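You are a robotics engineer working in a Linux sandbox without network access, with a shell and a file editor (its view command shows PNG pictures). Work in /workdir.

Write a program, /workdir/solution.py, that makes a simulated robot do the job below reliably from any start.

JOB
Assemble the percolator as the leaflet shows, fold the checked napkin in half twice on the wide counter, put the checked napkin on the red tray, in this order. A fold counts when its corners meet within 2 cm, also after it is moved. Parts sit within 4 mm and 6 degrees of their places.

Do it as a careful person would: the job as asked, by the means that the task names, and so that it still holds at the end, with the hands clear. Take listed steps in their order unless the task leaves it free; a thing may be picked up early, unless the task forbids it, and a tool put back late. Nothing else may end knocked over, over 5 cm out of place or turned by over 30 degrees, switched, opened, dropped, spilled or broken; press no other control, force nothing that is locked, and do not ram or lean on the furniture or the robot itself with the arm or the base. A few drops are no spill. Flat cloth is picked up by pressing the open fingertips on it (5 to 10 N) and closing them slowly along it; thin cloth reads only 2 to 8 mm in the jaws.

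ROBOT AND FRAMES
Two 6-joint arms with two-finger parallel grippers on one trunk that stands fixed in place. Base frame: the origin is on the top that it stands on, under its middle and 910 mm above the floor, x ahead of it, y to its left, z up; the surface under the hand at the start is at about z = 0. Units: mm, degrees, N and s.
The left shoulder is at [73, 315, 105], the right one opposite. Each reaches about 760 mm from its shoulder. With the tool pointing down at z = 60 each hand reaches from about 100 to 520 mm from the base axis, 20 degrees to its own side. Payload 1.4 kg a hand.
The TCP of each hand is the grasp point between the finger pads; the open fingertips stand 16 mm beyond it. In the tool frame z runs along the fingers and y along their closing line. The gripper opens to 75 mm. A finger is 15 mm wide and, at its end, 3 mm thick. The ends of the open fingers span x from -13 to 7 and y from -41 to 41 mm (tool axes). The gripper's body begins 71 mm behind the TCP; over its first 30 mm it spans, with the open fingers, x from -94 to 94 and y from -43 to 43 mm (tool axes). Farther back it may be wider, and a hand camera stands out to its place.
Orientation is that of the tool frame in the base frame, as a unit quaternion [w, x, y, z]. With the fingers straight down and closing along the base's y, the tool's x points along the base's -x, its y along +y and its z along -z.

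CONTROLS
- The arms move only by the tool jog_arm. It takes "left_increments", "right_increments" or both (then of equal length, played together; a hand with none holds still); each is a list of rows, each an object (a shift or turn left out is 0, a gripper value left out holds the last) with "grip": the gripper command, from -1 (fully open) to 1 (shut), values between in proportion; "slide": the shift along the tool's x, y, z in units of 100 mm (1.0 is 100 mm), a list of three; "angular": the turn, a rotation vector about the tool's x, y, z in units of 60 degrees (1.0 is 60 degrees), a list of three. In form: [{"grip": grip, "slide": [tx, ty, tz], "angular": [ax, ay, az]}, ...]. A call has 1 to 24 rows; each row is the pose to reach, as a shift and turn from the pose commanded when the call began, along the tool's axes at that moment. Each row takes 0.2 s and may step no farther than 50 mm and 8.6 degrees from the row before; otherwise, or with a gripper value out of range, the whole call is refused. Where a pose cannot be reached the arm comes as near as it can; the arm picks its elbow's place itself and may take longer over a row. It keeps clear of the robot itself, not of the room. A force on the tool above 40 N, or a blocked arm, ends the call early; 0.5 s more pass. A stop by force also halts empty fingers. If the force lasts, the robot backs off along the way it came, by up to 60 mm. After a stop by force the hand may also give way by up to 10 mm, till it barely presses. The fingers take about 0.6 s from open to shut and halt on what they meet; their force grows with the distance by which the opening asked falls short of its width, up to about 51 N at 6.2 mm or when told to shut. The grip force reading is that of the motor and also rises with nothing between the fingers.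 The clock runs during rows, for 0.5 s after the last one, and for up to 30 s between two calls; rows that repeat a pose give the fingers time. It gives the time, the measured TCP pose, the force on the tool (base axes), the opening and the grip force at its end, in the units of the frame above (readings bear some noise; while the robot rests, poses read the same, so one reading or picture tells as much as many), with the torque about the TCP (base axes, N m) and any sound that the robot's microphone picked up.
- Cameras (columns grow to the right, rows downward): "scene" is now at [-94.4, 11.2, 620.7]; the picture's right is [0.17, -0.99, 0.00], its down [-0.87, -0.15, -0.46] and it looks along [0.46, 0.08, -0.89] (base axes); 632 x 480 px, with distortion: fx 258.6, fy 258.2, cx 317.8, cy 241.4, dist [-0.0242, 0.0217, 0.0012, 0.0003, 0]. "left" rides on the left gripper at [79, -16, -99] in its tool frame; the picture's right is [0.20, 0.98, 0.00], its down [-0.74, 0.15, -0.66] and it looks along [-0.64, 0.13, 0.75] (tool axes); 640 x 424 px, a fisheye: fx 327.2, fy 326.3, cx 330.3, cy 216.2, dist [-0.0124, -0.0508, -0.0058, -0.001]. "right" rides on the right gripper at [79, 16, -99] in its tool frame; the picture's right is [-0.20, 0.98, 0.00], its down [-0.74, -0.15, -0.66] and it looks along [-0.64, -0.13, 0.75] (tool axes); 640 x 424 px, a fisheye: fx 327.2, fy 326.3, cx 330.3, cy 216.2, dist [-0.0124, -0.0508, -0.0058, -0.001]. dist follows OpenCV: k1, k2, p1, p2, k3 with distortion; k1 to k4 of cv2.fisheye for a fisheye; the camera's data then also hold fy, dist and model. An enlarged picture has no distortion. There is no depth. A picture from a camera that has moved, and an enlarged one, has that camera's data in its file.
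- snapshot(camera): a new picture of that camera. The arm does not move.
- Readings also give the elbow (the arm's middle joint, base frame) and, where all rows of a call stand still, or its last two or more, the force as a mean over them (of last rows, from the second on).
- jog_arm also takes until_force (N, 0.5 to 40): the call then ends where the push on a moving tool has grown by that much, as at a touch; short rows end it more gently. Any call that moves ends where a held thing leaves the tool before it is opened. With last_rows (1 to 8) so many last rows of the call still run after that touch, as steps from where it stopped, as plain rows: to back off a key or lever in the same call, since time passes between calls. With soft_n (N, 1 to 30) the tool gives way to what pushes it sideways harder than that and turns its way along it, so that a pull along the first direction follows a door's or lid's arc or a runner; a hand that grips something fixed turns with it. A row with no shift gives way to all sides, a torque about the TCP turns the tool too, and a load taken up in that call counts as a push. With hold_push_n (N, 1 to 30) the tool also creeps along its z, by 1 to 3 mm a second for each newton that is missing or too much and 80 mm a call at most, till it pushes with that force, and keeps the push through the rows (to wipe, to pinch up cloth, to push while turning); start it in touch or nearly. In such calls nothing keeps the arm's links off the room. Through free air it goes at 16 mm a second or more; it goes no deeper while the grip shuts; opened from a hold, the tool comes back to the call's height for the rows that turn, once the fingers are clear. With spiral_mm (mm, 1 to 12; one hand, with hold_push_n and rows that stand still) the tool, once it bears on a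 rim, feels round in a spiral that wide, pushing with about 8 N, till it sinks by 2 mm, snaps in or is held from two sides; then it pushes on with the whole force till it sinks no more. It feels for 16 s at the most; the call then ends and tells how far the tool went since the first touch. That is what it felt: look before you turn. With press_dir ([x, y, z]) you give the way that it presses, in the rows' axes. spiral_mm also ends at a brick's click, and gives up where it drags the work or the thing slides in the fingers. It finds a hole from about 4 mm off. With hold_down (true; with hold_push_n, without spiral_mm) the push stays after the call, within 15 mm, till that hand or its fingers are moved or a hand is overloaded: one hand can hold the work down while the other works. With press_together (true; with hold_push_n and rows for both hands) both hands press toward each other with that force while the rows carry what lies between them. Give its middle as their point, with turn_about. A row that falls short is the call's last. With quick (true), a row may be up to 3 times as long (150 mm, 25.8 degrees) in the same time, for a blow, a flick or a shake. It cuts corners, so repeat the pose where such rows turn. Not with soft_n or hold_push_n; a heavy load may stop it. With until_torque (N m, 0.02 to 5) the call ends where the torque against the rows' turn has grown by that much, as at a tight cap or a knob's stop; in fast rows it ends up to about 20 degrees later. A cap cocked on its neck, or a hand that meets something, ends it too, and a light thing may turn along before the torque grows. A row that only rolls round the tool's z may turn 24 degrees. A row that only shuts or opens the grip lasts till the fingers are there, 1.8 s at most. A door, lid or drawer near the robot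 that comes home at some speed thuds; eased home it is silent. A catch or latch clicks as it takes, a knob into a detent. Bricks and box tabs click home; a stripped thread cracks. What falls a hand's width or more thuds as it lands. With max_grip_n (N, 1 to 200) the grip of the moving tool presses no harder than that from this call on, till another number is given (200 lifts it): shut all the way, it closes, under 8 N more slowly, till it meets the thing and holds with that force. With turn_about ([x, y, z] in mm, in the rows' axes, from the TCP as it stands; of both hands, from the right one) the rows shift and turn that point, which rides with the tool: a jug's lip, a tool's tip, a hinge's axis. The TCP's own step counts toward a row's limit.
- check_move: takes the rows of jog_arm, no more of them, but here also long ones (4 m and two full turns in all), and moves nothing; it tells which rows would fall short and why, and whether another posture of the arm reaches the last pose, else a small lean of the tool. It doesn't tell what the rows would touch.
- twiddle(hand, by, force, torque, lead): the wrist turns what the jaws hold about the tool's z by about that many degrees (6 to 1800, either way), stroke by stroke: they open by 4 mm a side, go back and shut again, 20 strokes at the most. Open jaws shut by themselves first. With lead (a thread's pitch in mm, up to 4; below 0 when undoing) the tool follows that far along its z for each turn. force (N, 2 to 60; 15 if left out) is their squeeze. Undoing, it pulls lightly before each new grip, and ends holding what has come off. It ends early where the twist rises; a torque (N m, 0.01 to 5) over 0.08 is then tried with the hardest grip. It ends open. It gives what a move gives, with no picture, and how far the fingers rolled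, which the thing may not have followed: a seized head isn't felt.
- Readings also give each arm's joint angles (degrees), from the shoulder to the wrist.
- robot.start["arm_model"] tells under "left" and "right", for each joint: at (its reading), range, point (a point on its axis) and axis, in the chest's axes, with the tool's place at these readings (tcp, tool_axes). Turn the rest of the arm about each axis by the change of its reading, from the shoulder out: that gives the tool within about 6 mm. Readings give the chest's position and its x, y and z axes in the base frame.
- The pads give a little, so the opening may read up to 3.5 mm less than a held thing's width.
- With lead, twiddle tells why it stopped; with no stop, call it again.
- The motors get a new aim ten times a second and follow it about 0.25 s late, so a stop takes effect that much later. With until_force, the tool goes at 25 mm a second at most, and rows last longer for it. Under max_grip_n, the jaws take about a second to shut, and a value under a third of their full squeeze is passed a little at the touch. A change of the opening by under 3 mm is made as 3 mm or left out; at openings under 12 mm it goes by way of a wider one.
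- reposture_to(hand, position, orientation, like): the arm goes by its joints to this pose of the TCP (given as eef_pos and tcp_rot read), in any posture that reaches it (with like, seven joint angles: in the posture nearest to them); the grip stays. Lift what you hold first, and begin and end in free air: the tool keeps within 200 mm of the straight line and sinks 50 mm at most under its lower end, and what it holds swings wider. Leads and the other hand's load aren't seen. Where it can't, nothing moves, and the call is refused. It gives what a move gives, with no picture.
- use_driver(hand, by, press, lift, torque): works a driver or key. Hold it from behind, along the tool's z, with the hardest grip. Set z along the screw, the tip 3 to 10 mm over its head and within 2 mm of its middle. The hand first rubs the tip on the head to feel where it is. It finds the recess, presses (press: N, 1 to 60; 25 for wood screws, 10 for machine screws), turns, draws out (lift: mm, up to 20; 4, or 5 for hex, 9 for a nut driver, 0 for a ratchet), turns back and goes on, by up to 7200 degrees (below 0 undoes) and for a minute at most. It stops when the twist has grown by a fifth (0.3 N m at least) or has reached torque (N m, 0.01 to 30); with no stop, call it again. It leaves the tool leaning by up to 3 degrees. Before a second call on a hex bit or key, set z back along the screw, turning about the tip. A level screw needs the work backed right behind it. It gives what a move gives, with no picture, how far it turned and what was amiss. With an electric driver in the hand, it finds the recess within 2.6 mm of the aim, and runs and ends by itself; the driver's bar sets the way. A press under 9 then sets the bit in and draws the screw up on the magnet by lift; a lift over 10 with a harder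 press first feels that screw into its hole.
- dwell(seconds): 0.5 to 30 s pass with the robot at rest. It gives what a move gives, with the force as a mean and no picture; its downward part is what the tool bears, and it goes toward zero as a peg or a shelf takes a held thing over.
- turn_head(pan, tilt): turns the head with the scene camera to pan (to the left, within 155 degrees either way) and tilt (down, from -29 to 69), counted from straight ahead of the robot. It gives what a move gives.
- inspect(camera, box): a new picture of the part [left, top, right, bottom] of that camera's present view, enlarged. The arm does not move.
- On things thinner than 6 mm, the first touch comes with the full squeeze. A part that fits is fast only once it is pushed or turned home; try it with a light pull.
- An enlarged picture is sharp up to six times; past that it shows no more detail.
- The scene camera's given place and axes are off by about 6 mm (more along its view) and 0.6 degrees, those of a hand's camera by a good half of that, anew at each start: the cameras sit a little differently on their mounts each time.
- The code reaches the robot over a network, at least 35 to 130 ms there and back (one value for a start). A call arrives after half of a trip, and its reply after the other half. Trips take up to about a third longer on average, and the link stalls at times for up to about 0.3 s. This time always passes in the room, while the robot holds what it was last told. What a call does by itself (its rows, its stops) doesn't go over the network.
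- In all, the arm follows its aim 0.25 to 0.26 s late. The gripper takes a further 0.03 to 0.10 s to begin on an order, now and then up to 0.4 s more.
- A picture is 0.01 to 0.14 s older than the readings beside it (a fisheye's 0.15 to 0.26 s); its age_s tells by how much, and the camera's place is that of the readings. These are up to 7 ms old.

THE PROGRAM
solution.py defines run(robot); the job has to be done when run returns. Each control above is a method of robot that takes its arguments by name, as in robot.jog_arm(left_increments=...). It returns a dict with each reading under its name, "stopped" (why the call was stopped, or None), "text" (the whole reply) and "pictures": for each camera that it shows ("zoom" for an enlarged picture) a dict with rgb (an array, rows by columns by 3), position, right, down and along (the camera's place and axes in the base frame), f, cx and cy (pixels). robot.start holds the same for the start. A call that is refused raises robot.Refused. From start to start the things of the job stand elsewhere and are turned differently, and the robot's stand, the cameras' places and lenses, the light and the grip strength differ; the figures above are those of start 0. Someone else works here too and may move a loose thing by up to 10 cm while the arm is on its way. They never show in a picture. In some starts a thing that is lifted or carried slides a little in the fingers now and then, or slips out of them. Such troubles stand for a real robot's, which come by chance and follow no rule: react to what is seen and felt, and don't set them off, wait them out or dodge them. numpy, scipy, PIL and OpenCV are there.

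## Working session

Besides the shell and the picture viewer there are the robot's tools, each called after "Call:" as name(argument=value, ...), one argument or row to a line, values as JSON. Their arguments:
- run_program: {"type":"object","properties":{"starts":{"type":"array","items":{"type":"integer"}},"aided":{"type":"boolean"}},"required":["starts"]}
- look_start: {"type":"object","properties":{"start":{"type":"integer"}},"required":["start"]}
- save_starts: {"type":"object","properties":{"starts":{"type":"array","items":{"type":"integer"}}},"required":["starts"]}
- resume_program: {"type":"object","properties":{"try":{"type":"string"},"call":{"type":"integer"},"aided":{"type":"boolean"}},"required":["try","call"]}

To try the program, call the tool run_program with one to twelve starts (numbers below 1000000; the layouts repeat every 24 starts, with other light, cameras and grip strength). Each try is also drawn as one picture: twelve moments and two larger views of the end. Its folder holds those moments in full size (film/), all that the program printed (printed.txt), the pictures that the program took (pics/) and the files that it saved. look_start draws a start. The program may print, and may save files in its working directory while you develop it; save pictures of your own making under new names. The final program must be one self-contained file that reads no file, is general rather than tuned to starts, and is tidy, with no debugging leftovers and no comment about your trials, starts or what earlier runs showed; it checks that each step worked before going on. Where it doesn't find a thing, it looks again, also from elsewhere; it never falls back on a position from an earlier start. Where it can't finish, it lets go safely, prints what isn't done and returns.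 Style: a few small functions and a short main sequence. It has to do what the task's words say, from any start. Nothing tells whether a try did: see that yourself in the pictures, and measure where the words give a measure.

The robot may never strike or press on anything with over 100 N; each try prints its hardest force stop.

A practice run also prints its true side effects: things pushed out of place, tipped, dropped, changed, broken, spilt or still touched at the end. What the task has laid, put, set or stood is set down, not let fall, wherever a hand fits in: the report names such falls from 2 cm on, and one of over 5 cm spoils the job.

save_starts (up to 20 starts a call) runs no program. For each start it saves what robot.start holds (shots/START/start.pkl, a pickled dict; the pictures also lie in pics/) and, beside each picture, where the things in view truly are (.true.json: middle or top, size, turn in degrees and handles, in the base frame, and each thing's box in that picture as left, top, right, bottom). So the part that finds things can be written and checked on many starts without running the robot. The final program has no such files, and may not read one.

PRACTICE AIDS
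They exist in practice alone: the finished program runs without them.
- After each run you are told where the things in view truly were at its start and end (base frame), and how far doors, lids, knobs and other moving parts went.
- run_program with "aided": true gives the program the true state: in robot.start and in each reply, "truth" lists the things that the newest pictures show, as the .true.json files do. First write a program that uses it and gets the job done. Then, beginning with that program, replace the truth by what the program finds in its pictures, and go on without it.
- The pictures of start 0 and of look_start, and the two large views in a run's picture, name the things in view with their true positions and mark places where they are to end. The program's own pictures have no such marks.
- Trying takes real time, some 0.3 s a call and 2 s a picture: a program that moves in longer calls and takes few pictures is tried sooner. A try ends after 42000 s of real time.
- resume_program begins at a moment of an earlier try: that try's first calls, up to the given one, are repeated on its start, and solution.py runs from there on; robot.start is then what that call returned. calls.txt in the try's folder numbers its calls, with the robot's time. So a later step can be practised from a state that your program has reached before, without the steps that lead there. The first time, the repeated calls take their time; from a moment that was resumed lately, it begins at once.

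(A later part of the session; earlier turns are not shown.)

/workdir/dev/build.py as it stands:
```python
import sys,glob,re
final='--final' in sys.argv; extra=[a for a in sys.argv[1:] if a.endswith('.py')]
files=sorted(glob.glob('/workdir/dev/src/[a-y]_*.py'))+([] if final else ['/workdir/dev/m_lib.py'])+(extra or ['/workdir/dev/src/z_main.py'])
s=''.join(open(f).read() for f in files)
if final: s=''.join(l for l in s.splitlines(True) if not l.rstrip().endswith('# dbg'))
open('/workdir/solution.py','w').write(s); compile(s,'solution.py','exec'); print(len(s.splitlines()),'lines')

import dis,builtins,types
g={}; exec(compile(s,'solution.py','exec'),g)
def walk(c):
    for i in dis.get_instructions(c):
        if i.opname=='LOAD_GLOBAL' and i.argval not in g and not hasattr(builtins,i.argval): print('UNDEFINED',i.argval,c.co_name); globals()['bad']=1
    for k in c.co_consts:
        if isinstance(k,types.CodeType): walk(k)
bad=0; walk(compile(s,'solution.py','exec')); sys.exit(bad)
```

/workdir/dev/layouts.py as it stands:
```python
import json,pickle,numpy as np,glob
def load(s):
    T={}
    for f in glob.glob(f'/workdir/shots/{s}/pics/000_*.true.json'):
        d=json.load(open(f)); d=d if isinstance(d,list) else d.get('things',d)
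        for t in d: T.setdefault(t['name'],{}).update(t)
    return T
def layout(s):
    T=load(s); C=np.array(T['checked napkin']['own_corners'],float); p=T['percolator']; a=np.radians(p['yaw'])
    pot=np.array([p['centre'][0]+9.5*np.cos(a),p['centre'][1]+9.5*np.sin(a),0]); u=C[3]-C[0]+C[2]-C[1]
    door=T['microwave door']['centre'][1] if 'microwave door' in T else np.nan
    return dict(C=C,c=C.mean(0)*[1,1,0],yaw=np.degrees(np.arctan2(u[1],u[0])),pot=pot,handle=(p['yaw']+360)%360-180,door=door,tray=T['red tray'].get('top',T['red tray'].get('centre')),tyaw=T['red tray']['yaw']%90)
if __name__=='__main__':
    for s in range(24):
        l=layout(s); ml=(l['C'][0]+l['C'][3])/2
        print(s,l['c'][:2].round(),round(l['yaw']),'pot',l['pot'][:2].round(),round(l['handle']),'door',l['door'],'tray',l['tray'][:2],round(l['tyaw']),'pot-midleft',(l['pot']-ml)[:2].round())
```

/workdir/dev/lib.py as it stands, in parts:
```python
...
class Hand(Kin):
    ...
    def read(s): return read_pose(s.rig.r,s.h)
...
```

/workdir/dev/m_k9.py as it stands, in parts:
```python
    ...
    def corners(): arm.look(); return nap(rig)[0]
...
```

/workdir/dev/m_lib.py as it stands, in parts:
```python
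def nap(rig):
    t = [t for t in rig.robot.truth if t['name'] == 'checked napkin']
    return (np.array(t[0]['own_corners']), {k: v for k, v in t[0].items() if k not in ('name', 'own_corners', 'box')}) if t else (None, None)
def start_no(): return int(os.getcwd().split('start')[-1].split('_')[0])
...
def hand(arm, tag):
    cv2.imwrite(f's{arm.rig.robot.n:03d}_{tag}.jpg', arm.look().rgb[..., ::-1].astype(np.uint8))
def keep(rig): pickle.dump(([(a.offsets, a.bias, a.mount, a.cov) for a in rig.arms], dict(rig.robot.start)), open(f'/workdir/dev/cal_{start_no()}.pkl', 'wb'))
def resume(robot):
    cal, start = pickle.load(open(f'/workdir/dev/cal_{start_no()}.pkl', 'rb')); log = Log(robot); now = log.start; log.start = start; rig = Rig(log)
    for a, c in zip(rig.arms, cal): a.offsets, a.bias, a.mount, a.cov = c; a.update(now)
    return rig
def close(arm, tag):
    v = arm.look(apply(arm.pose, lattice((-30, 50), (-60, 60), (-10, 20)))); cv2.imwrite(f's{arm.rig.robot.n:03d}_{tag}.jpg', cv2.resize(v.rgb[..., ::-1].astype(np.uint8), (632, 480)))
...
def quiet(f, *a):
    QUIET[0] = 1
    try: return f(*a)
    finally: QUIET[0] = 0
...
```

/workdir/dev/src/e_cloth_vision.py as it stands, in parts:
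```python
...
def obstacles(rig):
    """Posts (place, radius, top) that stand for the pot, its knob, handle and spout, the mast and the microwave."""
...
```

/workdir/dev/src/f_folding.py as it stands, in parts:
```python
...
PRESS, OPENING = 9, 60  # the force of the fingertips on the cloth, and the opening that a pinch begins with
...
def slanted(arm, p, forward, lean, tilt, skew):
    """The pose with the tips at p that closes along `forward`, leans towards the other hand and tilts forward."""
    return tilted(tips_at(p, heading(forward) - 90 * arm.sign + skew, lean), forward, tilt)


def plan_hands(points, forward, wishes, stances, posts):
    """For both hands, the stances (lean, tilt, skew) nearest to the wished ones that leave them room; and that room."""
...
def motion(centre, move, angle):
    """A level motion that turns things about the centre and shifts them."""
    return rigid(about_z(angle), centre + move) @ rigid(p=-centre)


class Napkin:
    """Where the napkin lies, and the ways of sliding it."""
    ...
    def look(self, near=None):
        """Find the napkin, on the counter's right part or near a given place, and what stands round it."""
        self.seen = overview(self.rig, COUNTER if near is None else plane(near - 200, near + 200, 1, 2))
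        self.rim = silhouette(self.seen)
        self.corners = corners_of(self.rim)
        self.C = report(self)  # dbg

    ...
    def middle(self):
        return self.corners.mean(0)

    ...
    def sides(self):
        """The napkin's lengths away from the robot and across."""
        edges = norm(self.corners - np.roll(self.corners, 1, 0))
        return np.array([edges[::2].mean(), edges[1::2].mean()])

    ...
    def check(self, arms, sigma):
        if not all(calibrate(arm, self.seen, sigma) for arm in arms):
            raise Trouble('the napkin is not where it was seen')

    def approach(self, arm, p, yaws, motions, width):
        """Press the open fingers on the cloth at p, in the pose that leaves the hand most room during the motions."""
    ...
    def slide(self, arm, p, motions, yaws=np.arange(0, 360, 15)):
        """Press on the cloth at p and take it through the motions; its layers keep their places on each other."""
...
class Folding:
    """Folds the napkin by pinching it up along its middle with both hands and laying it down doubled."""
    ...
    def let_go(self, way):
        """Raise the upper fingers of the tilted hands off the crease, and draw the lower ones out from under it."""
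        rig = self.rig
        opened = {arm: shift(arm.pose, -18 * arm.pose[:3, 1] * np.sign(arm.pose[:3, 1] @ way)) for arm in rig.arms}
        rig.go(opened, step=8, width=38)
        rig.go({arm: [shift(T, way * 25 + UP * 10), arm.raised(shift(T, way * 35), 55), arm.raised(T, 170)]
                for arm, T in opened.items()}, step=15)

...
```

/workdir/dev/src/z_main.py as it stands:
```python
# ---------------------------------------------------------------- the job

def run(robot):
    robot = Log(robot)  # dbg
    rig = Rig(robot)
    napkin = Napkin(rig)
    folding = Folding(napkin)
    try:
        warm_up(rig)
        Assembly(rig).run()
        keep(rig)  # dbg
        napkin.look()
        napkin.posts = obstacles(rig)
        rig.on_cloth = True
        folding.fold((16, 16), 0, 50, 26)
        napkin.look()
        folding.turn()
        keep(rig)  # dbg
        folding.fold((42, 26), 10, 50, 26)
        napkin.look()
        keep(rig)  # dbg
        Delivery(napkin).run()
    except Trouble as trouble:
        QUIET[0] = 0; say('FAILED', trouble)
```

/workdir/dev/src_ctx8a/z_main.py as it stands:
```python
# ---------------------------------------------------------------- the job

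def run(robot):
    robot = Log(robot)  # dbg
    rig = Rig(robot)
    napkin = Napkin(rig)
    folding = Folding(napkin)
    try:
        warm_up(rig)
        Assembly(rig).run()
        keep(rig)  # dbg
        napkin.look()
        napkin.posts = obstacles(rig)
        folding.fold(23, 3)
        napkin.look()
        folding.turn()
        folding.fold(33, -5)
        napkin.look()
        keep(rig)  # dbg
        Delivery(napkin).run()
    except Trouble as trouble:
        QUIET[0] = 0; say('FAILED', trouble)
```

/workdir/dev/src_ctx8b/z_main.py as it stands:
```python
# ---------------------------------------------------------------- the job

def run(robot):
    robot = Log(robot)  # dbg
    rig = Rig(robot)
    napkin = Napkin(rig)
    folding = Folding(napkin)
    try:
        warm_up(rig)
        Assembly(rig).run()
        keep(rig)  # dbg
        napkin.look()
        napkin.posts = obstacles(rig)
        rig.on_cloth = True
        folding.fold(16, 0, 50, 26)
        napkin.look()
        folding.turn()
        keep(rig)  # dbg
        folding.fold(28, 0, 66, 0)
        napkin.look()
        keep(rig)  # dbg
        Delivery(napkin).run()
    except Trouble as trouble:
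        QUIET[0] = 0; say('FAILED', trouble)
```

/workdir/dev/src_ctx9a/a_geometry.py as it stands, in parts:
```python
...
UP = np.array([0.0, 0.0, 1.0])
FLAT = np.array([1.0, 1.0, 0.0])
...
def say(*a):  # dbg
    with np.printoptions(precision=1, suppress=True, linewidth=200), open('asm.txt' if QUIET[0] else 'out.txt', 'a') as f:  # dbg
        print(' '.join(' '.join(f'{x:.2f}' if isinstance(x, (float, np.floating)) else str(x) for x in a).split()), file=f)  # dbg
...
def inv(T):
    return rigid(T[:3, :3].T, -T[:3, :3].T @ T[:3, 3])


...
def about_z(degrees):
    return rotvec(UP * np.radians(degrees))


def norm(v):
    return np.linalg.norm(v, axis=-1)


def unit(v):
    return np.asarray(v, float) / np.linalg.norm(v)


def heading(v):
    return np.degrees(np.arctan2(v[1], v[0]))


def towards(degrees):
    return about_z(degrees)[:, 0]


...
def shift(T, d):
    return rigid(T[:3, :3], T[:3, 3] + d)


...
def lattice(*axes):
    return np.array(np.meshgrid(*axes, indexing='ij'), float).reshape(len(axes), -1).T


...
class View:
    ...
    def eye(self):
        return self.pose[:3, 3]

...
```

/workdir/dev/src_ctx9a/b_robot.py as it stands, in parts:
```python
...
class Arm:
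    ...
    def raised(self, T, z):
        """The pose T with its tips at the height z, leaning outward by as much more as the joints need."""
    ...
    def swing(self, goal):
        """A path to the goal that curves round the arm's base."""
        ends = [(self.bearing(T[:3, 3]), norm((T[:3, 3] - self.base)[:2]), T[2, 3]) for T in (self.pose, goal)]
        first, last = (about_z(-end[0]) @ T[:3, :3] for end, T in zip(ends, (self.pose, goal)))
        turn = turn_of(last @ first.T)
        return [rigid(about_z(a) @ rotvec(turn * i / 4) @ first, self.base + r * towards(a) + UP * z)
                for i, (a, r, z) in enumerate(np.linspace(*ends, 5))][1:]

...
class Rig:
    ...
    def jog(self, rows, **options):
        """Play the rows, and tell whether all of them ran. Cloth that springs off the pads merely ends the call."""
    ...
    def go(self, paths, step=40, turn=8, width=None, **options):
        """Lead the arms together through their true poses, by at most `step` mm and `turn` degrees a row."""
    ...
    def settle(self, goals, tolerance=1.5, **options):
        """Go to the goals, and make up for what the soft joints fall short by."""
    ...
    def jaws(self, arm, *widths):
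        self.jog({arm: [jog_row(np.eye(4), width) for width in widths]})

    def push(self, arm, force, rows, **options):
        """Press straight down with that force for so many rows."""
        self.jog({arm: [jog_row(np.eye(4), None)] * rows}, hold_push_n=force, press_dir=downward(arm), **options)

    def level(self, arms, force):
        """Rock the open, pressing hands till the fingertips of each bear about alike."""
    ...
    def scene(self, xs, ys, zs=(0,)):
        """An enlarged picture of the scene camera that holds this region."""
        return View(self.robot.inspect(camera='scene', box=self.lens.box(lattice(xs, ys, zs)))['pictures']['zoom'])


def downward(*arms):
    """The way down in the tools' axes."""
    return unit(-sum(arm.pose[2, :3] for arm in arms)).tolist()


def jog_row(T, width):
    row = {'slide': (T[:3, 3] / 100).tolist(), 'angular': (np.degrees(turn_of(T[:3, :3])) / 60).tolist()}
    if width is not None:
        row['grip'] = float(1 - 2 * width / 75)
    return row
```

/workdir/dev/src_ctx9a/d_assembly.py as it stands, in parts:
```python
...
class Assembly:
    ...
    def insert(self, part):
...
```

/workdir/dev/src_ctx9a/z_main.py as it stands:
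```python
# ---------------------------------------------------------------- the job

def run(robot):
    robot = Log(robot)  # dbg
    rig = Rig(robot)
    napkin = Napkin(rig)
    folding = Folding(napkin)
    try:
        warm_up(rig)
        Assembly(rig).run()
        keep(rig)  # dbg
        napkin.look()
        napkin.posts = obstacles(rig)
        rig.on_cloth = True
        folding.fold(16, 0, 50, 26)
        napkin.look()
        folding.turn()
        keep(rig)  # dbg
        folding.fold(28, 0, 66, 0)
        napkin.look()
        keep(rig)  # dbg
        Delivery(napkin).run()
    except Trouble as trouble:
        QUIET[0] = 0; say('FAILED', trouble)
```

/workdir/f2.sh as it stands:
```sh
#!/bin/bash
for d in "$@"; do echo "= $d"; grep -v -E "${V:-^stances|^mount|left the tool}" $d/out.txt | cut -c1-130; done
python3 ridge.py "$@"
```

```bash
cd /workdir && cat > ridge.py <<'E'
import cv2,numpy as np,sys,glob
rows=[]
def g(im): return (255*(im/max(np.percentile(im,99),1)).clip(0,1)**.75).astype(np.uint8)
for d in sys.argv[1:]:
    def f(t,i=-1):
        try: return cv2.imread(sorted(glob.glob(f'{d}/s*_{t}.jpg'))[i])
        except: return np.zeros((480,640,3),np.uint8)
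    ims=[g(f('o',-2)[110:410,150:475]),g(f('o')[110:410,150:475]),g(f('t',-2)[70:250,230:425]),g(f('t')[70:250,230:425]),f('h')[0:300,160:485],f('look')[60:400,130:498]]
    r=np.hstack([cv2.resize(i,(312,288),interpolation=cv2.INTER_CUBIC) for i in ims]); cv2.putText(r,d[5:],(2,14),0,.5,(0,255,255),1); rows.append(r)
cv2.imwrite('pics/m.png',np.vstack(rows))
E
./f2.sh runs/077*
```

```text
= runs/077_start75
look [ 386. -158.] 21 [340. 335.] gaps z 3 # 13
level [15 0 0] [0 0]
pinch 2.00 2.00
tent 162-126 158-126 z 38 38 # 39
look [ 324. -180.] -1 [182. 335.] gaps 22 26 [[-25,-7],[-21,-8]] z 17 # 47
turn 96.59 [-3.6 -2.3 0. ]
approach right [ 323.6 -180.5] -6.59 0 98.65
slid [ 2. -5. 97.] 22
look [ 322. -191.] 3 [333. 169.] gaps 22 27 [[8,-25],[7,-21]] z 17 # 90
turn -3.21 [-1.8 8.5 0. ]
level [-17 -12 0 -11 -13 0] [-30 0 8 9 9 -10 -10 0]
pinch 2.40 1.60
tent 139-148 139-158 z 31 47 # 122
hung [[-16,37,-173],[62,74,-100],[44,60,-113],[11,-6,-158]] 185
laid [ 421. -210.] [[16,2],[-20,29],[-11,5],[14,-36]] [ 277. -109. 24.] [ 283. -259. 17.]
look [ 341. -181.] 3 [163. 154.] gaps 45 27 38 22 71 49 [[17,2],[-21,27],[-10,7],[13,-36]] z 48 # 131
= runs/077_start77
look [ 356. -195.] 14 [341. 341.] gaps z 3 # 13
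level [18 20 -13 -10 0 0] [15 0 21 0]
pinch 2.30 1.70
tent 158-132 156-139 z 33 39 # 44
tight -190.71 180.71 [ 5. 10. 0.] [-10. 30. 0.] 3.11
look [ 324. -195.] -3 [188. 339.] gaps 27 28 [[-27,-7],[-26,-8]] z 18 # 52
turn 98.50 [-4.4 -4.2 0. ]
approach right [ 324.4 -194.7] -8.50 0 100.63
slid [ 1. -5. 99.] 17
look [ 322. -207.] 6 [335. 171.] gaps 27 27 [[5,-27],[6,-26]] z 18 # 90
turn -6.34 [-2.4 7.8 0. ]
level [-12 -19 -10 -15 0 -15 0 -9 -11 0] [-21 31 14 -11 0 25 0 10 8 0]
pinch 4.30 1.70
tent 137-150 140-155 z 15 36 # 125
hung [[-44,53,-176],[19,68,-130],[26,10,-149],[-16,-5,-157]] 186
laid [ 420. -254.] [[2,20],[-18,29],[10,-20],[8,-30]] [ 277. -121. 22.] [ 282. -276. 14.]
look [ 351. -194.] -3 [164. 178.] gaps 20 41 50 56 63 9 [[1,20],[-17,29],[8,-20],[7,-29]] z 42 # 134
= runs/077_start89
look [ 412. -183.] 10 [342. 344.] gaps z 3 # 13
level [15 -23 -10 -16 0 0] [12 0 12 9 11 -12 -10 12 0]
pinch 1.90 1.90
NOTE None ['left hand out of reach, approached as far as the arm can: row 4 (row 4: joint 4 at its end (1 is at the shoulder); sho
tent 166-126 161-129 z 29 40 # 49
look [ 320. -188.] -3 [189. 342.] gaps 25 28 [[-28,-4],[-24,-8]] z 17 # 57
turn 98.79 [-0. 1. 0.]
approach right [ 320. -188.2] -8.79 0 95.49
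slid [ 5. -3. 99.] 15
look [ 320. -192.] 5 [340. 174.] gaps 24 28 [[3,-28],[6,-24]] z 17 # 93
turn -5.04 [-0.2 4.8 0. ]
level [-18 0 0] [-18 24 25 0 0]
pinch 2.00 1.90
tent 148-148 157-160 z 34 46 # 119
hung [[-14,40,-166],[16,77,-143],[19,39,-146],[2,15,-160]] 187
laid [ 431. -226.] [[-5,-2],[4,32],[-1,-6],[1,-24]] [ 278. -114. 21.] [ 283. -265. 18.]
look [ 341. -167.] 5 [163. 189.] gaps 33 6 22 37 54 17 [[-3,-1],[8,30],[-2,-6],[-2,-23]] z 19 # 128
= runs/077_start90
look [ 379. -247.] 9 [343. 340.] gaps z 3 # 13
level [0 -11 -16 -11 0] [0 21 13 0]
pinch 1.90 1.90
tent 156-135 156-135 z 33 36 # 43
NOTE None ['right hand out of reach, approached as far as the arm can: row 3 (row 3: joint 4 at its end (1 is at the shoulder); sh
look [ 324. -228.] -2 [186. 340.] gaps 19 30 [[-30,-4],[-19,-4]] z 17 # 51
turn 98.47 [-4. -3.6 0. ]
approach right [ 324. -228.] -8.47 0 96.47
slid [-1. -8. 98.] 12
look [ 322. -244.] 5 [331. 173.] gaps 19 29 [[2,-29],[2,-19]] z 18 # 84
turn -5.41 [-2. 11.9 0. ]
level [-11 -16 -9 -14 0 0 0] [-21 26 17 -23 0 9 0 0]
pinch 3.40 1.90
tent 131-152 140-166 z 18 38 # 114
hung [[-23,39,-170],[11,42,-149],[14,8,-150],[-7,6,-160]] 177
laid [ 426. -278.] [[-4,14],[4,20],[0,-18],[0,-16]] [ 278. -154. 21.] [ 283. -311. 14.]
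look [ 350. -212.] 8 [156. 182.] gaps 7 33 30 37 34 3 [[-1,15],[5,18],[-3,-18],[-1,-15]] z 35 # 123
```

View /workdir/pics/m.png

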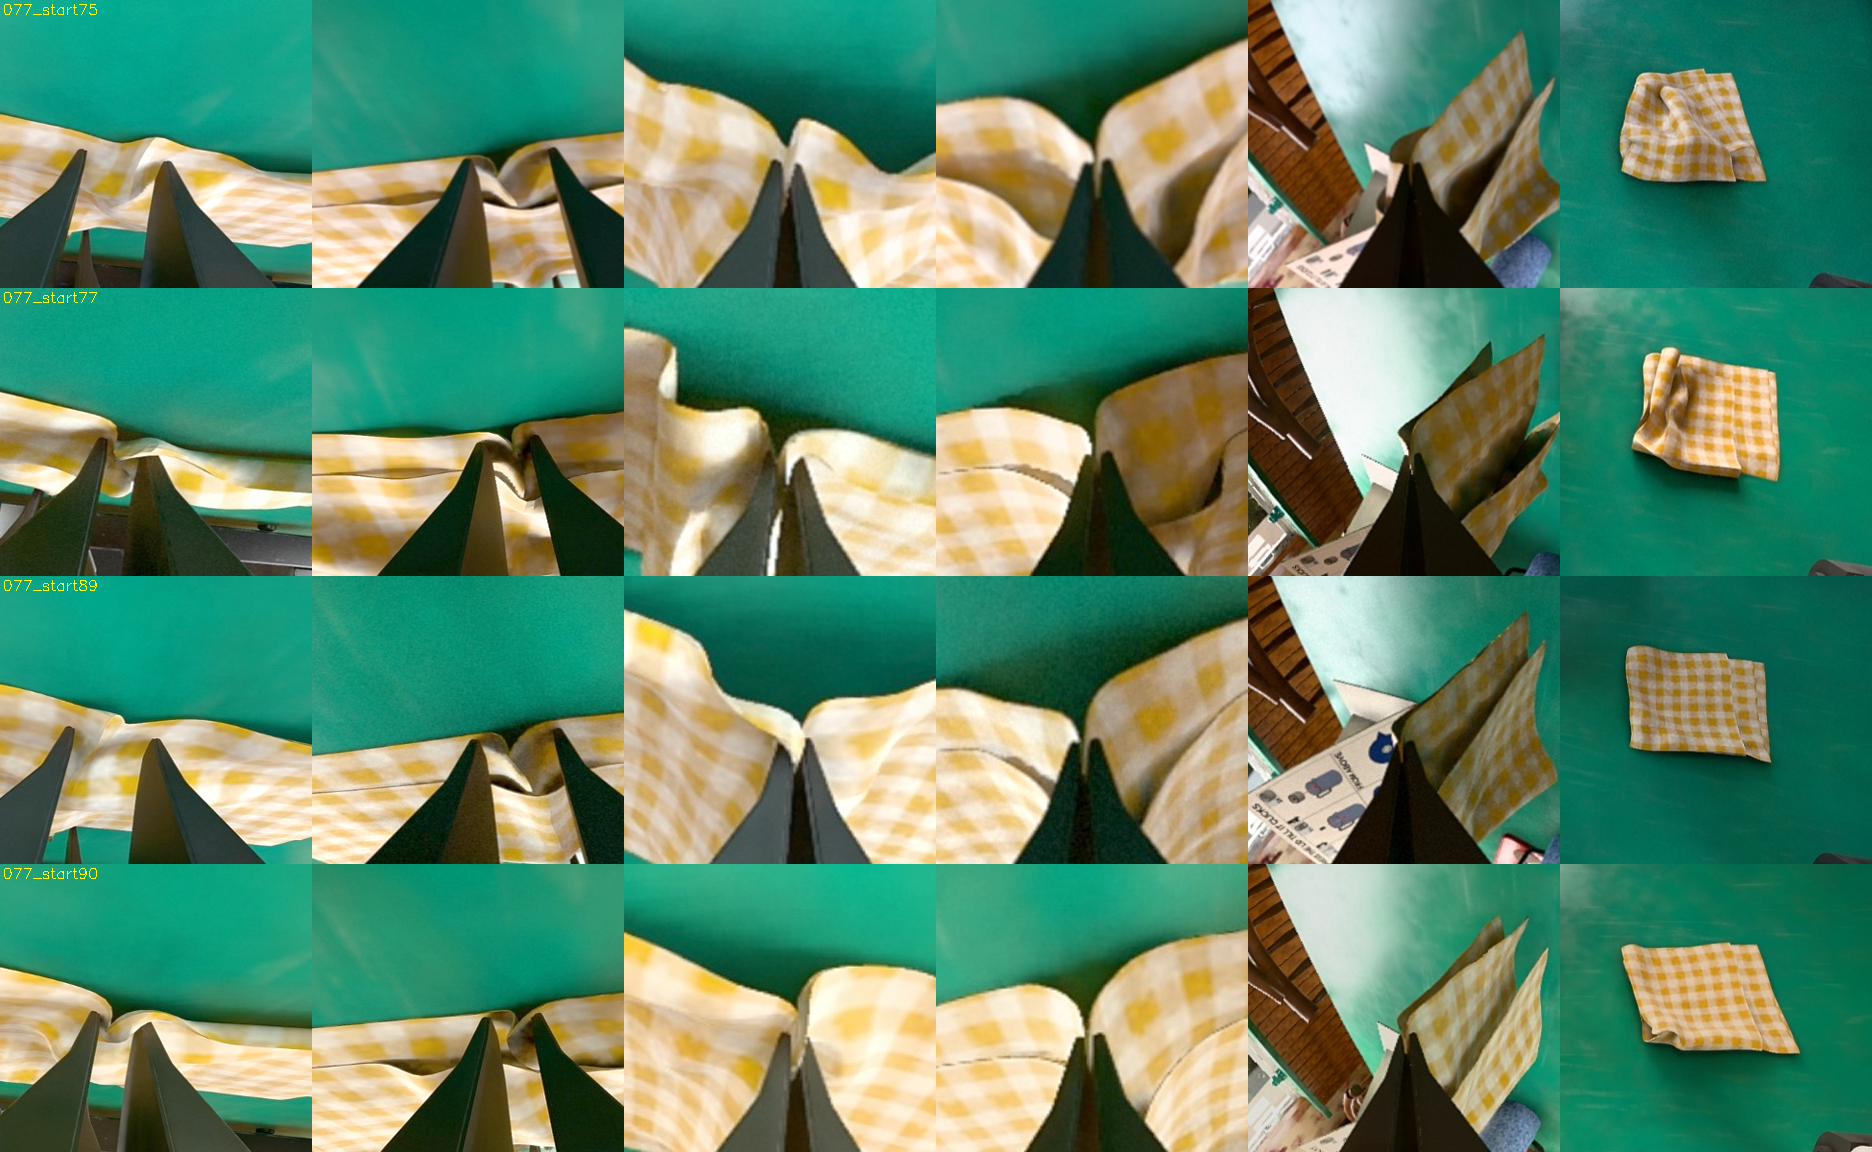

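```bash
cd /workdir; grep -h -E "^look.*gaps [0-9]+ [0-9]+ \[" runs/05[3-8]_*/out.txt runs/070*/out.txt | cut -c1-110; sed -n 1,60p runs/077_start90/calls.txt | cut -c1-110 | sed -n 40,52p; ls runs/077_start90 | head -30 | tr '\n' ' '
```

```text
look [ 347. -190.] 3 [162. 343.] gaps 45 18 [[-1,-18],[40,-21]] z 26 # 46
look [ 347. -203.] 6 [155. 343.] gaps 16 16 [[-10,-12],[9,-14]] z 17 # 46
look [ 349. -234.] 3 [162. 344.] gaps 10 8 [[0,-8],[2,-9]] z 17 # 46
look [ 346. -194.] 3 [163. 347.] gaps 16 13 [[-6,-12],[-11,-12]] z 17 # 88
look [ 346. -188.] 4 [164. 348.] gaps 7 2 [[1,-1],[-6,-4]] z 17 # 50
look [ 330. -195.] -9 [343. 171.] gaps 7 3 [[2,2],[4,-5]] z 17 # 88
look [ 328. -196.] -4 [343. 170.] gaps 7 2 [[1,2],[3,-6]] z 18 # 120
look [ 350. -195.] 4 [168. 344.] gaps 9 5 [[-2,-5],[-6,-7]] z 17 # 62
look [ 332. -202.] -8 [336. 169.] gaps 9 5 [[4,-2],[7,-5]] z 17 # 89
look [ 342. -178.] 3 [170. 340.] gaps 9 9 [[-7,-6],[-6,-6]] z 16 # 54
look [ 328. -192.] -7 [334. 168.] gaps 9 8 [[5,-6],[7,-5]] z 17 # 90
look [ 350. -234.] 4 [161. 345.] gaps 10 7 [[1,-7],[2,-10]] z 17 # 52
look [ 332. -246.] -8 [343. 168.] gaps 11 7 [[7,1],[11,3]] z 17 # 94
look [ 346. -197.] 4 [166. 345.] gaps 9 9 [[-6,-8],[-5,-8]] z 17 # 241
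look [ 318. -203.] 0 [337. 170.] gaps 9 9 [[7,-5],[8,-5]] z 17 # 285
look [ 343. -179.] 3 [168. 343.] gaps 11 10 [[-8,-6],[-6,-9]] z 16 # 208
look [ 324. -194.] 0 [336. 167.] gaps 11 9 [[6,-7],[9,-6]] z 17 # 244
look [ 348. -232.] 4 [161. 345.] gaps 10 7 [[0,-7],[1,-10]] z 17 # 213
look [ 318. -248.] -5 [345. 162.] gaps 11 7 [[7,0],[11,2]] z 18 # 252
look [ 332. -175.] -5 [177. 337.] gaps 21 13 [[12,-5],[20,-6]] z 17 # 55
look [ 321. -184.] 6 [330. 164.] gaps 19 11 [[4,11],[6,18]] z 17 # 96
look [ 325. -185.] -5 [177. 340.] gaps 17 19 [[18,-6],[16,-8]] z 18 # 51
look [ 324. -191.] 6 [336. 164.] gaps 17 17 [[9,15],[9,15]] z 18 # 92
look [ 334. -197.] -6 [179. 342.] gaps 15 9 [[9,-2],[14,-3]] z 20 # 53
look [ 321. -204.] 7 [340. 166.] gaps 15 9 [[3,9],[4,15]] z 20 # 85
40 55.4 s jog_arm
41 57.0 s jog_arm
42 57.0 s snapshot
43 57.1 s snapshot
44 63.0 s jog_arm
45 71.8 s jog_arm
46 76.4 s jog_arm
47 76.5 s inspect
48 77.8 s jog_arm
49 79.1 s jog_arm
50 83.7 s jog_arm
51 83.8 s inspect
52 86.2 s jog_arm
calls.txt f001_pot.jpg film film.png out.txt pics printed.txt s004_look.jpg s013_look.jpg s036_o.jpg s037_o.jpg s041_t.jpg s042_t.jpg s047_q.jpg s051_look.jpg s084_look.jpg s109_o.jpg s110_o.jpg s112_t.jpg s113_t.jpg s116_h.jpg s119_q.jpg s123_look.jpg solution.py 
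```

```bash
cd /workdir
cat dev/off.py dev/ed.py; sed -n 1,25p dev/m_k8.py; grep -n "class Log" -A22 dev/src/*.py dev/m_lib.py | cut -d- -f3- | cut -c1-170 | head -30
```

```text
import sys,pickle,types,importlib.util; sys.path.insert(0,'/workdir/dev')
import numpy as np
from layouts import layout
spec=importlib.util.spec_from_file_location('S','/workdir/solution.py'); S=importlib.util.module_from_spec(spec); spec.loader.exec_module(S)
def rig(s): return S.Rig(types.SimpleNamespace(start=pickle.load(open(f'/workdir/shots/{s}/start.pkl','rb'))))
def sub(p,*pairs):
    p='/workdir/dev/src/'+[f for f in __import__('os').listdir('/workdir/dev/src') if f.startswith(p)][0] if len(p)==1 else p
    s=open(p).read()
    for a,b in pairs:
        assert a in s,(p,a); s=s.replace(a,b,1)
    open(p,'w').write(s)

def between(k,a,b,new):
    import glob; f=glob.glob(f'/workdir/dev/src/{k}_*.py')[0]; s=open(f).read(); i=s.index(a); j=s.index(b,i) if b else len(s); open(f,'w').write(s[:i]+new+s[j:])
def flip(self, insets, tail, opening, release):
    rig, napkin = self.rig, self.napkin; forward = napkin.forward; across = np.cross(UP, forward)
    row = napkin.edge(napkin.middle, -forward) + forward * 45
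    grips = {arm: napkin.edge(row, across * arm.sign) - across * arm.sign * inset for arm, inset in zip(rig.arms, insets)}
    grips = {arm: napkin.edge(p - across * arm.sign * 10, -forward) + across * arm.sign * 10 + forward * (tail + opening / 2) for arm, p in grips.items()}
    stances, room = plan_hands(grips, forward, dict.fromkeys(grips, (0, LEVEL, 0)), ON_CLOTH, napkin.posts)
    say('stances', *stances.values(), room, *grips.values())
    low = self.descend(grips, stances, opening); self.pinch(opening, 0)
    C0 = napkin.C
    def rel(tag):
        [hand(a, tag) for a in rig.arms]; C = nap(rig)[0]
        say(tag, str(((C - C0) @ np.c_[forward, across, UP]).round().astype(int).tolist()).replace(' ', ''), *[((a.tip - grips[a]) @ np.c_[forward, across, UP]).round() for a in rig.arms], '#', rig.robot.n); return C
    rig.go({arm: shift(T, UP * 55) for arm, T in low.items()}, step=15); rel('t')
    flap = napkin.sides[0] / 2 - tail - opening
    rig.go(self.route(grips, forward, stances, [(0, 70, 0), (10, flap, -10), (35, flap, -10), (65, flap - 30, -20)]), step=12); C = rel('h')
    far = np.argsort(C0 @ forward)[2:]; moved = (C - C0)[far].mean(0) * FLAT
    ends = {arm: p + moved + forward * 2 * flap + forward * opening / 2 for arm, p in grips.items()}
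    rig.go(self.route(ends, forward, stances, [(-35, 45, -30), (-8, 22, -30), (0, 15, -30)]), step=10); rel('q')
    release(self, forward); napkin.look()
def plain(self, way):
    rig = self.rig; rig.jog(dict.fromkeys(rig.arms, [jog_row(np.eye(4), 75)] * 4)); [hand(a, 'r') for a in rig.arms]
    rig.go({arm: [arm.raised(shift(arm.pose, way * 20), 60), arm.raised(arm.pose, 170)] for arm in rig.arms}, step=15)
def run(robot):
    rig = resume(robot); rig.on_cloth = True; napkin = Napkin(rig); quiet(napkin.look); napkin.posts = obstacles(rig)
    try:
dev/src/d_assembly.py:238:class Log:  # dbg
    def __init__(s, robot): s.r, s.start, s.Refused, s.truth, s.n, s.t = robot, robot.start, robot.Refused, robot.start.get('truth', []), 0, 0  # dbg
    def __getattr__(s, n):  # dbg
        def g(**kw):  # dbg
            r = getattr(s.r, n)(**kw); s.n += 1; s.t = r.get('t', s.t)  # dbg
            if r.get('pictures'): s.truth = TRUTH[0] = r.get('truth', [])  # dbg
            return r  # dbg
        return g  # dbg
```

```bash
cd /workdir && cat > dev/m_k11.py <<'E'
def roll(rig, arm, way, opening):
    rows = [jog_row(inv(arm.pose) @ shift(arm.pose, way * (opening - max(width, 8)) / 2), width) for width in (*range(opening, 12, -4), 0, 0, 0)]
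    try:
        if not rig.jog({arm: rows}, hold_push_n=PRESS, press_dir=downward(arm)): rig.jaws(arm, 0, 0)
    except Trouble: rig.jaws(arm, 0, 0)
def flip(self, A, B, skew, pinA, pinB, phi, thetas):
    rig, napkin = self.rig, self.napkin; f = napkin.forward; left = np.cross(UP, f); W = 50; C0 = napkin.C
    corner = dict(zip(rig.arms, napkin.corners)); far = dict(zip(rig.arms, napkin.corners[[3, 2]]))
    pins = {a: corner[a] + f * p[0] - left * a.sign * p[1] for a, p in ((rig.left, pinA if A is rig.left else pinB), (rig.right, pinA if A is rig.right else pinB))}
    skews = {A: -A.sign * skew, B: 0}; ways = {a: about_z(skews[a]) @ f for a in rig.arms}
    def plan(points, tilts, sk, fixed=None):
        st, room = plan_hands(points, f, {a: (15, tilts[a], sk[a]) for a in points}, lattice(range(-30, 51, 5), sorted(set(tilts.values())), sorted(set(sk.values()))), napkin.posts)
        if room < 8: say('tight', *st.values(), room)
        return {a: slanted(a, points[a], f, *st[a]) for a in points}, st
    def rel(tag):
        C = nap(rig)[0]
        if C is not None: say(tag, str(((C - C0) @ np.c_[f, left, UP]).round().astype(int).tolist()).replace(' ', ''), *[((a.tip - pins[a]) @ np.c_[f, left, UP]).round() for a in rig.arms], '#', rig.robot.n)
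        return C
    grips = {a: pins[a] - ways[a] * W / 2 for a in pins}; zero = dict.fromkeys(rig.arms, 0)
    low, st = plan(grips, zero, skews); say('stances', *st.values())
    rig.go({a: a.swing(a.raised(T, 220)) for a, T in low.items()}, width=75)
    rig.go({a: a.raised(T, 120) for a, T in low.items()}); napkin.check(rig.arms, .5)
    rig.go({a: shift(T, UP * 35) for a, T in low.items()}, step=25, width=W); napkin.check(rig.arms, .5)
    rig.settle({a: shift(T, UP * (20 if a is A else 10)) for a, T in low.items()}, 1.2, step=25)
    for a in (B, A): rig.push(a, PRESS, 10, hold_down=True)
    rig.level(rig.arms, PRESS); close(A, 'a')
    roll(rig, A, ways[A], W); close(A, 'b'); say('A', A.width, '#', rig.robot.n)
    n = about_z(-A.sign * phi) @ f; r = (pins[B] - pins[A]) @ n
    rig.go({A: shift(A.pose, UP * 35)}, step=10)
    for th in thetas:
        p = pins[A] + n * r * (1 - np.cos(np.radians(th))) + UP * (5 + r * np.sin(np.radians(th)))
        rig.settle({A: slanted(A, p, f, st[A][0] + 8, 0, skews[A] * (1 - th / 90))}, 4, step=10); close(B, 'c'); rel(f'turn{th}')
    roll(rig, B, f, W); close(B, 'd'); say('B', B.width, '#', rig.robot.n)
    rig.go({B: shift(B.pose, UP * 50)}, step=10)
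    flap = napkin.sides[0] / 2 - 25
    def through(origin, steps):
        poses = [plan({a: origin[a] + f * x + UP * z for a in pins}, dict.fromkeys(pins, t), {A: skews[A] * k, B: 0})[0] for x, z, t, k in steps]
        rig.go({a: [P[a] for P in poses] for a in pins}, step=12)
    through(pins, [(25, 70, 20, 0.3), (15, flap - 20, 20, 0), (5, flap + 10, 20, 0)]); hand(B, 'e'); hand(A, 'f'); C = rel('up')
    moved = (C - C0)[np.argsort(C0 @ f)[2:]].mean(0) * FLAT
    ends = {a: far[a] + moved - f * ((pins[a] - corner[a]) @ f) + left * ((pins[a] - corner[a]) @ left) for a in pins}
    through(ends, [(-flap + 30, flap - 15, 0, 0), (-50, 60, -20, -.3), (-10, 22, -30, -.6), (2, 14, -30, -.6)]); close(B, 'g'); rel('down')
    self.let_go(f); napkin.look()
def run(robot):
    rig = resume(robot); rig.on_cloth = True; napkin = Napkin(rig); quiet(napkin.look); napkin.posts = obstacles(rig); F = Folding(napkin)
    try:
        move = np.array([425, napkin.middle[1], 0]) - napkin.middle
        if norm(move) > 30:
            napkin.slide(rig.right, napkin.middle + napkin.forward * 60, [motion(napkin.middle, move * k, 0) for k in np.linspace(.2, 1, 5)], np.array([90, 270, 0])); napkin.look()
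        s = start_no()
        flip(F, rig.right, rig.left, *{3: (0, (44, 20)), 29: (45, (24, 24)), 42: (45, (28, 22))}[s], (27, 24), 28, (60, 90, 120) if s != 42 else (45, 70, 90))
    except Trouble as t: say('FAILED', t)
E
python3 dev/build.py dev/m_k11.py
cat > tags.py <<'E'
import cv2,numpy as np,sys,glob
# tags.py "a b c:0 c:1" size dirs
tags=sys.argv[1].split(); S=int(sys.argv[2]); rows=[]
def g(im): return (255*(im/max(np.percentile(im,99),1)).clip(0,1)**.75).astype(np.uint8)
for d in sys.argv[3:]:
    ims=[]
    for t in tags:
        t,_,i=t.partition(':')
        try: im=cv2.imread(sorted(glob.glob(f'{d}/s*_{t}.jpg'))[int(i or -1)])
        except: im=np.zeros((480,632,3),np.uint8)
        im=im[60:400,130:498] if t=='look' else im[60:440,110:522] if im.shape[0]==480 else im[:,90:550]
        ims.append(cv2.resize(g(im),(S,S*12//13),interpolation=cv2.INTER_AREA))
    r=np.hstack(ims); cv2.putText(r,d[5:],(2,14),0,.5,(0,255,255),1)
    n=-(-len(tags)*S//1950); k=-(-len(tags)//n); r=np.hstack([r,np.zeros((r.shape[0],(k*n-len(tags))*S,3),np.uint8)]); rows+=np.split(r,n,1)
cv2.imwrite('pics/m.png',np.vstack(rows))
E
cat > lg.sh <<'E'
#!/bin/bash
for d in "$@"; do echo "= ${d#runs/}"; grep -v -E "${V:-^mount|left the tool|^approach|^slid}" $d/out.txt | cut -c1-130; grep -h -E "Error|Traceback" -A3 $d/printed.txt | tail -4; done
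E
chmod +x lg.sh
```

```text
1435 lines
```

Call:
resume_program(
  try="058_start29",
  call=285,
  aided=true,
)

```text
start 29: the program ran to its end; ended at 432 s after 69 calls; force stops 0; side effects: none; picture: runs/078_start29/film.png
truly, at the start (base frame, mm): percolator middle [386.0, 98.0, 58.0], turned -168.0 degrees; pump stem middle [278.0, 461.0, 56.0], turned 86.0 degrees; coil spring middle [329.0, 393.0, 12.0], turned 86.0 degrees; coffee strainer middle [263.0, 336.0, 22.0], turned 86.0 degrees; spreader disc middle [394.0, 326.0, 10.0], turned 86.0 degrees; percolator lid middle [395.0, 450.0, 24.0], turned 86.0 degrees; checked napkin middle [353.0, -197.0, 0.0], its own corners [[136.0, -73.0, 1.0], [228.0, -403.0, 1.0], [560.0, -318.0, 1.0], [468.0, 12.0, 1.0]], 100% lying open; wide counter top [400.0, 70.0, 0.0], turned -90.0 degrees; red tray top [333.0, 397.0, 4.0], turned 86.0 degrees; red tray middle [333.0, 397.0, 6.0], turned 86.0 degrees; microwave door middle [481.0, -493.0, 144.0], turned to 0.0 degrees (shut 0.0, open 100.0); microwave time dial middle [236.0, -468.0, 149.0], turned to 0.0 degrees (shut 0.0, open 330.0); microwave stop button middle [258.0, -477.0, 47.0], slid to -0.0 (shut 0.0, open 2.0); orange t-shirt middle [195.0, 794.0, 2.0], its own corners (two of the hem, then the upper outer ends) [[362.0, 1025.0, 2.0], [29.0, 1025.0, 2.0], [-57.0, 679.0, 3.0], [447.0, 679.0, 3.0]], the middle of its top edge [195.0, 591.0, 2.0], 100% lying open; microwave start button middle [214.0, -477.0, 47.0], slid to -0.0 (shut 0.0, open 2.0); microwave turntable middle [472.0, -663.0, 49.0], turned to 0.0 degrees (shut 0.0, open 90.0)
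truly, at the end (base frame, mm): percolator middle [358.0, 158.0, 58.0], turned -133.0 degrees; percolator lid middle [351.0, 151.0, 129.0], turned 65.0 degrees; checked napkin middle [444.0, -185.0, 7.0], its own corners [[420.0, -97.0, 27.0], [546.0, -119.0, 1.0], [547.0, -120.0, 2.0], [433.0, -102.0, 22.0]], 29% lying open; wide counter top [400.0, 70.0, 0.0], turned -90.0 degrees; red tray top [333.0, 397.0, 4.0], turned 86.0 degrees; microwave time dial middle [236.0, -468.0, 149.0], turned to 0.0 degrees (shut 0.0, open 330.0); microwave door middle [481.0, -493.0, 144.0], turned to 0.0 degrees (shut 0.0, open 100.0); microwave stop button middle [258.0, -477.0, 47.0], slid to -0.0 (shut 0.0, open 2.0); microwave start button middle [214.0, -477.0, 47.0], slid to -0.0 (shut 0.0, open 2.0); red tray middle [333.0, 397.0, 6.0], turned 86.0 degrees; glass dish middle [425.0, -678.0, 296.0], turned 180.0 degrees
truly, parts that move: microwave door turns from 0 (shut) to 100 (open) degrees: 0 at the start, 0 to 0 on the way, 0 at the end; microwave time dial turns from 0 (shut) to 330 (open) degrees: 0 at the start, 0 to 0 on the way, 0 at the end; microwave stop button slides from 0 (shut) to 2 (open) mm: -0 at the start, -0 to -0 on the way, -0 at the end; microwave start button slides from 0 (shut) to 2 (open) mm: -0 at the start, -0 to -0 on the way, -0 at the end; microwave turntable turns from 0 (shut) to 90 (open) degrees: 0 at the start, 0 to 0 on the way, 0 at the end; back bar stool seat turns from -90 (shut) to 90 (open) degrees: 0 at the start, 0 to 0 on the way, 0 at the end; toaster browning dial turns from 0 (shut) to 250 (open) degrees: 100 at the start, 100 to 100 on the way, 100 at the end; toaster cancel button slides from 0 (shut) to 2 (open) mm: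 -0 at the start, -0 to -0 on the way, -0 at the end
```

```bash
cd /workdir && ./lg.sh runs/078*; python3 tags.py "a b c:0 c:1 c:2 d e f g look" 380 runs/078*
```

```text
= 078_start29
look [ 426. -202.] -1 [340. 171.] gaps 9 9 [[7,-5],[8,-4]] z 17 # 25
stances [50. 0. 0.] [-5. 0. 45.]
A 1.70 # 49
turn60 [[8,-14,5],[-5,-1,0],[-6,0,1],[8,-14,3]] [-21. -10. 8.] [18. 10. 44.] # 52
turn90 [[9,-14,6],[-5,-1,0],[-6,0,1],[8,-15,5]] [-20. -10. 8.] [37. 19. 49.] # 54
turn120 [[9,-15,7],[-5,-1,0],[-6,0,1],[10,-16,8]] [-20. -10. 8.] [58. 31. 44.] # 56
B 1.70 # 58
up [[31,-21,152],[-64,8,0],[-71,12,0],[21,-14,159]] [ 5. -1. 154.] [ 7. 1. 152.] # 62
tight [ 15. -30. 0.] [ 45. -30. -27.] -199
tight [ 15. -30. 0.] [ 45. -30. -27.] -199
down [[187,6,10],[-45,-4,0],[-51,-1,1],[181,15,16]] [180. 34. 12.] [201. 38. 26.] # 65
NOTE None ['right hand out of reach, approached as far as the arm can: row 2 (row 2: joint 4 at its end (1 is at the shoulder); sh
look [ 463. -204.] -2 [165. 169.] gaps 131 131 15 2 116 117 [[-67,10],[60,-8],[61,-9],[-54,6]] z 44 # 69
```

View /workdir/pics/m.png

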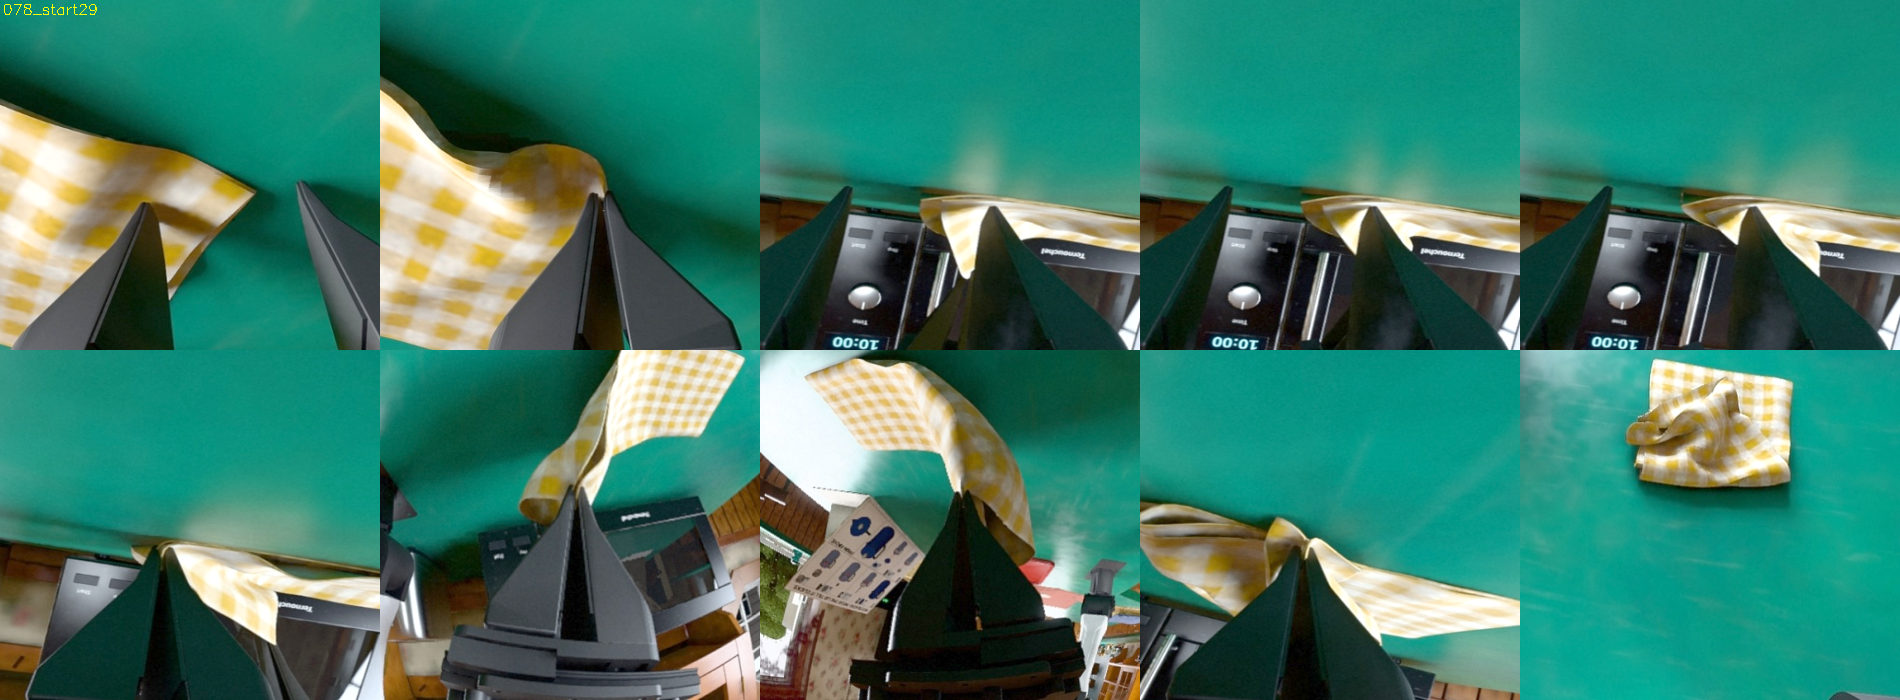

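```bash
cd /workdir; cat > /tmp/r.py <<'E'
import sys; sys.path.insert(0,'/workdir/dev')
from off import *
R=rig(3); f=S.towards(0)
for yc in (-150,-200,-250):
  posts=[(np.array([350,yc+290,0.]),44,118),(S.MAST,30,600),(np.array([330,yc-250-5000,0.]),5000,300)]
  for x in (340,370,400,430):
    out=[]
    for t in (-30,-15,0,15):
        pts={R.left:np.array([x,yc+62,13.]),R.right:np.array([x,yc-62,13.])}
        st,room=S.plan_hands(pts,f,{a:(15,t,0) for a in pts},S.lattice(range(0,51,5),[t],[0]),posts)
        out.append(f"{t}:{st[R.left][0]:.0f}/{st[R.right][0]:.0f} {room:.0f}")
    print(yc,x,*out,sep='  ')
E
python3 /tmp/r.py
```

```text
-150  340  -30:30/15 19  -15:25/25 22  0:25/25 22  15:25/25 26
-150  370  -30:35/30 -99  -15:25/20 30  0:25/25 24  15:25/25 22
-150  400  -30:40/30 -105  -15:25/20 32  0:25/20 30  15:25/20 26
-150  430  -30:45/35 -112  -15:35/15 44  0:20/25 27  15:20/25 26
-200  340  -30:35/15 -98  -15:25/25 22  0:25/25 22  15:25/20 27
-200  370  -30:40/15 -103  -15:30/15 23  0:25/20 24  15:25/20 22
-200  400  -30:45/20 -109  -15:35/15 32  0:25/20 31  15:25/20 26
-200  430  -30:50/20 -117  -15:40/15 44  0:30/15 32  15:25/20 32
-250  340  -30:40/5 -99  -15:35/15 10  0:25/25 22  15:25/25 26
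-250  370  -30:45/5 -103  -15:40/15 11  0:30/15 17  15:25/20 22
-250  400  -30:50/5 -109  -15:45/15 21  0:35/15 23  15:25/20 26
-250  430  -30:30/15 -199  -15:50/15 38  0:40/15 38  15:30/15 32
```

```bash
cd /workdir && python3 - <<'E'
s=open('dev/m_k11.py').read()
head=s[:s.index('def flip')]
open('dev/m_k12.py','w').write(head+'''
def run(robot):
    rig = resume(robot); rig.on_cloth = True; napkin = Napkin(rig); quiet(napkin.look); napkin.posts = obstacles(rig)
    A, B = rig.right, rig.left; f = napkin.forward; left = np.cross(UP, f); W = 50; C0 = napkin.C; M = np.c_[f, -left, UP]
    D, K = napkin.corners[:2]; d = unit(f + left); pin = K + d * 34
    def rel(tag):
        C = nap(rig)[0]
        if C is not None: say(tag, str(((C - D) @ M).round().astype(int).tolist()).replace(' ', ''), ((A.tip - D) @ M).round(), '#', rig.robot.n)
    rel('start')
    napkin.approach(A, pin - d * W / 2, [heading(d) - 90 * A.sign], [np.eye(4)], W); rig.level([A], PRESS)
    roll(rig, A, d, W); say('A', A.width, '#', rig.robot.n); keep(rig)
    rig.go({A: shift(A.pose, UP * 40)}, step=10)
    rig.go({B: B.swing(slanted(B, D + UP * 200 - f * 20, f, 10, 20, 0))}, width=70)
    rig.go({B: slanted(B, D + UP * 70 - f * 20 + left * 30, f, 15, 20, 0)})
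    for s, z in ((25, 70), (60, 100), (90, 115), (110, 125), (110, 140), (135, 140)):
        rig.settle({A: slanted(A, pin + d * s + UP * z, f, 30, 0, 20)}, 4, step=10)
        if s > 50:
            v = B.look(D + lattice((-40, 90), (-90, 30), (0, 60))); cv2.imwrite(f's{rig.robot.n:03d}_c.jpg', cv2.resize(v.rgb[..., ::-1].astype(np.uint8), (632, 480))); rel(f'{s},{z}')
    hand(A, 'a'); v = rig.scene((200, 450), (-300, -80), (0, 100)); cv2.imwrite(f's{rig.robot.n:03d}_s.jpg', cv2.resize(v.rgb[..., ::-1].astype(np.uint8), (632, 480)))
''')
E
python3 dev/build.py dev/m_k12.py
```

```text
1407 lines
```

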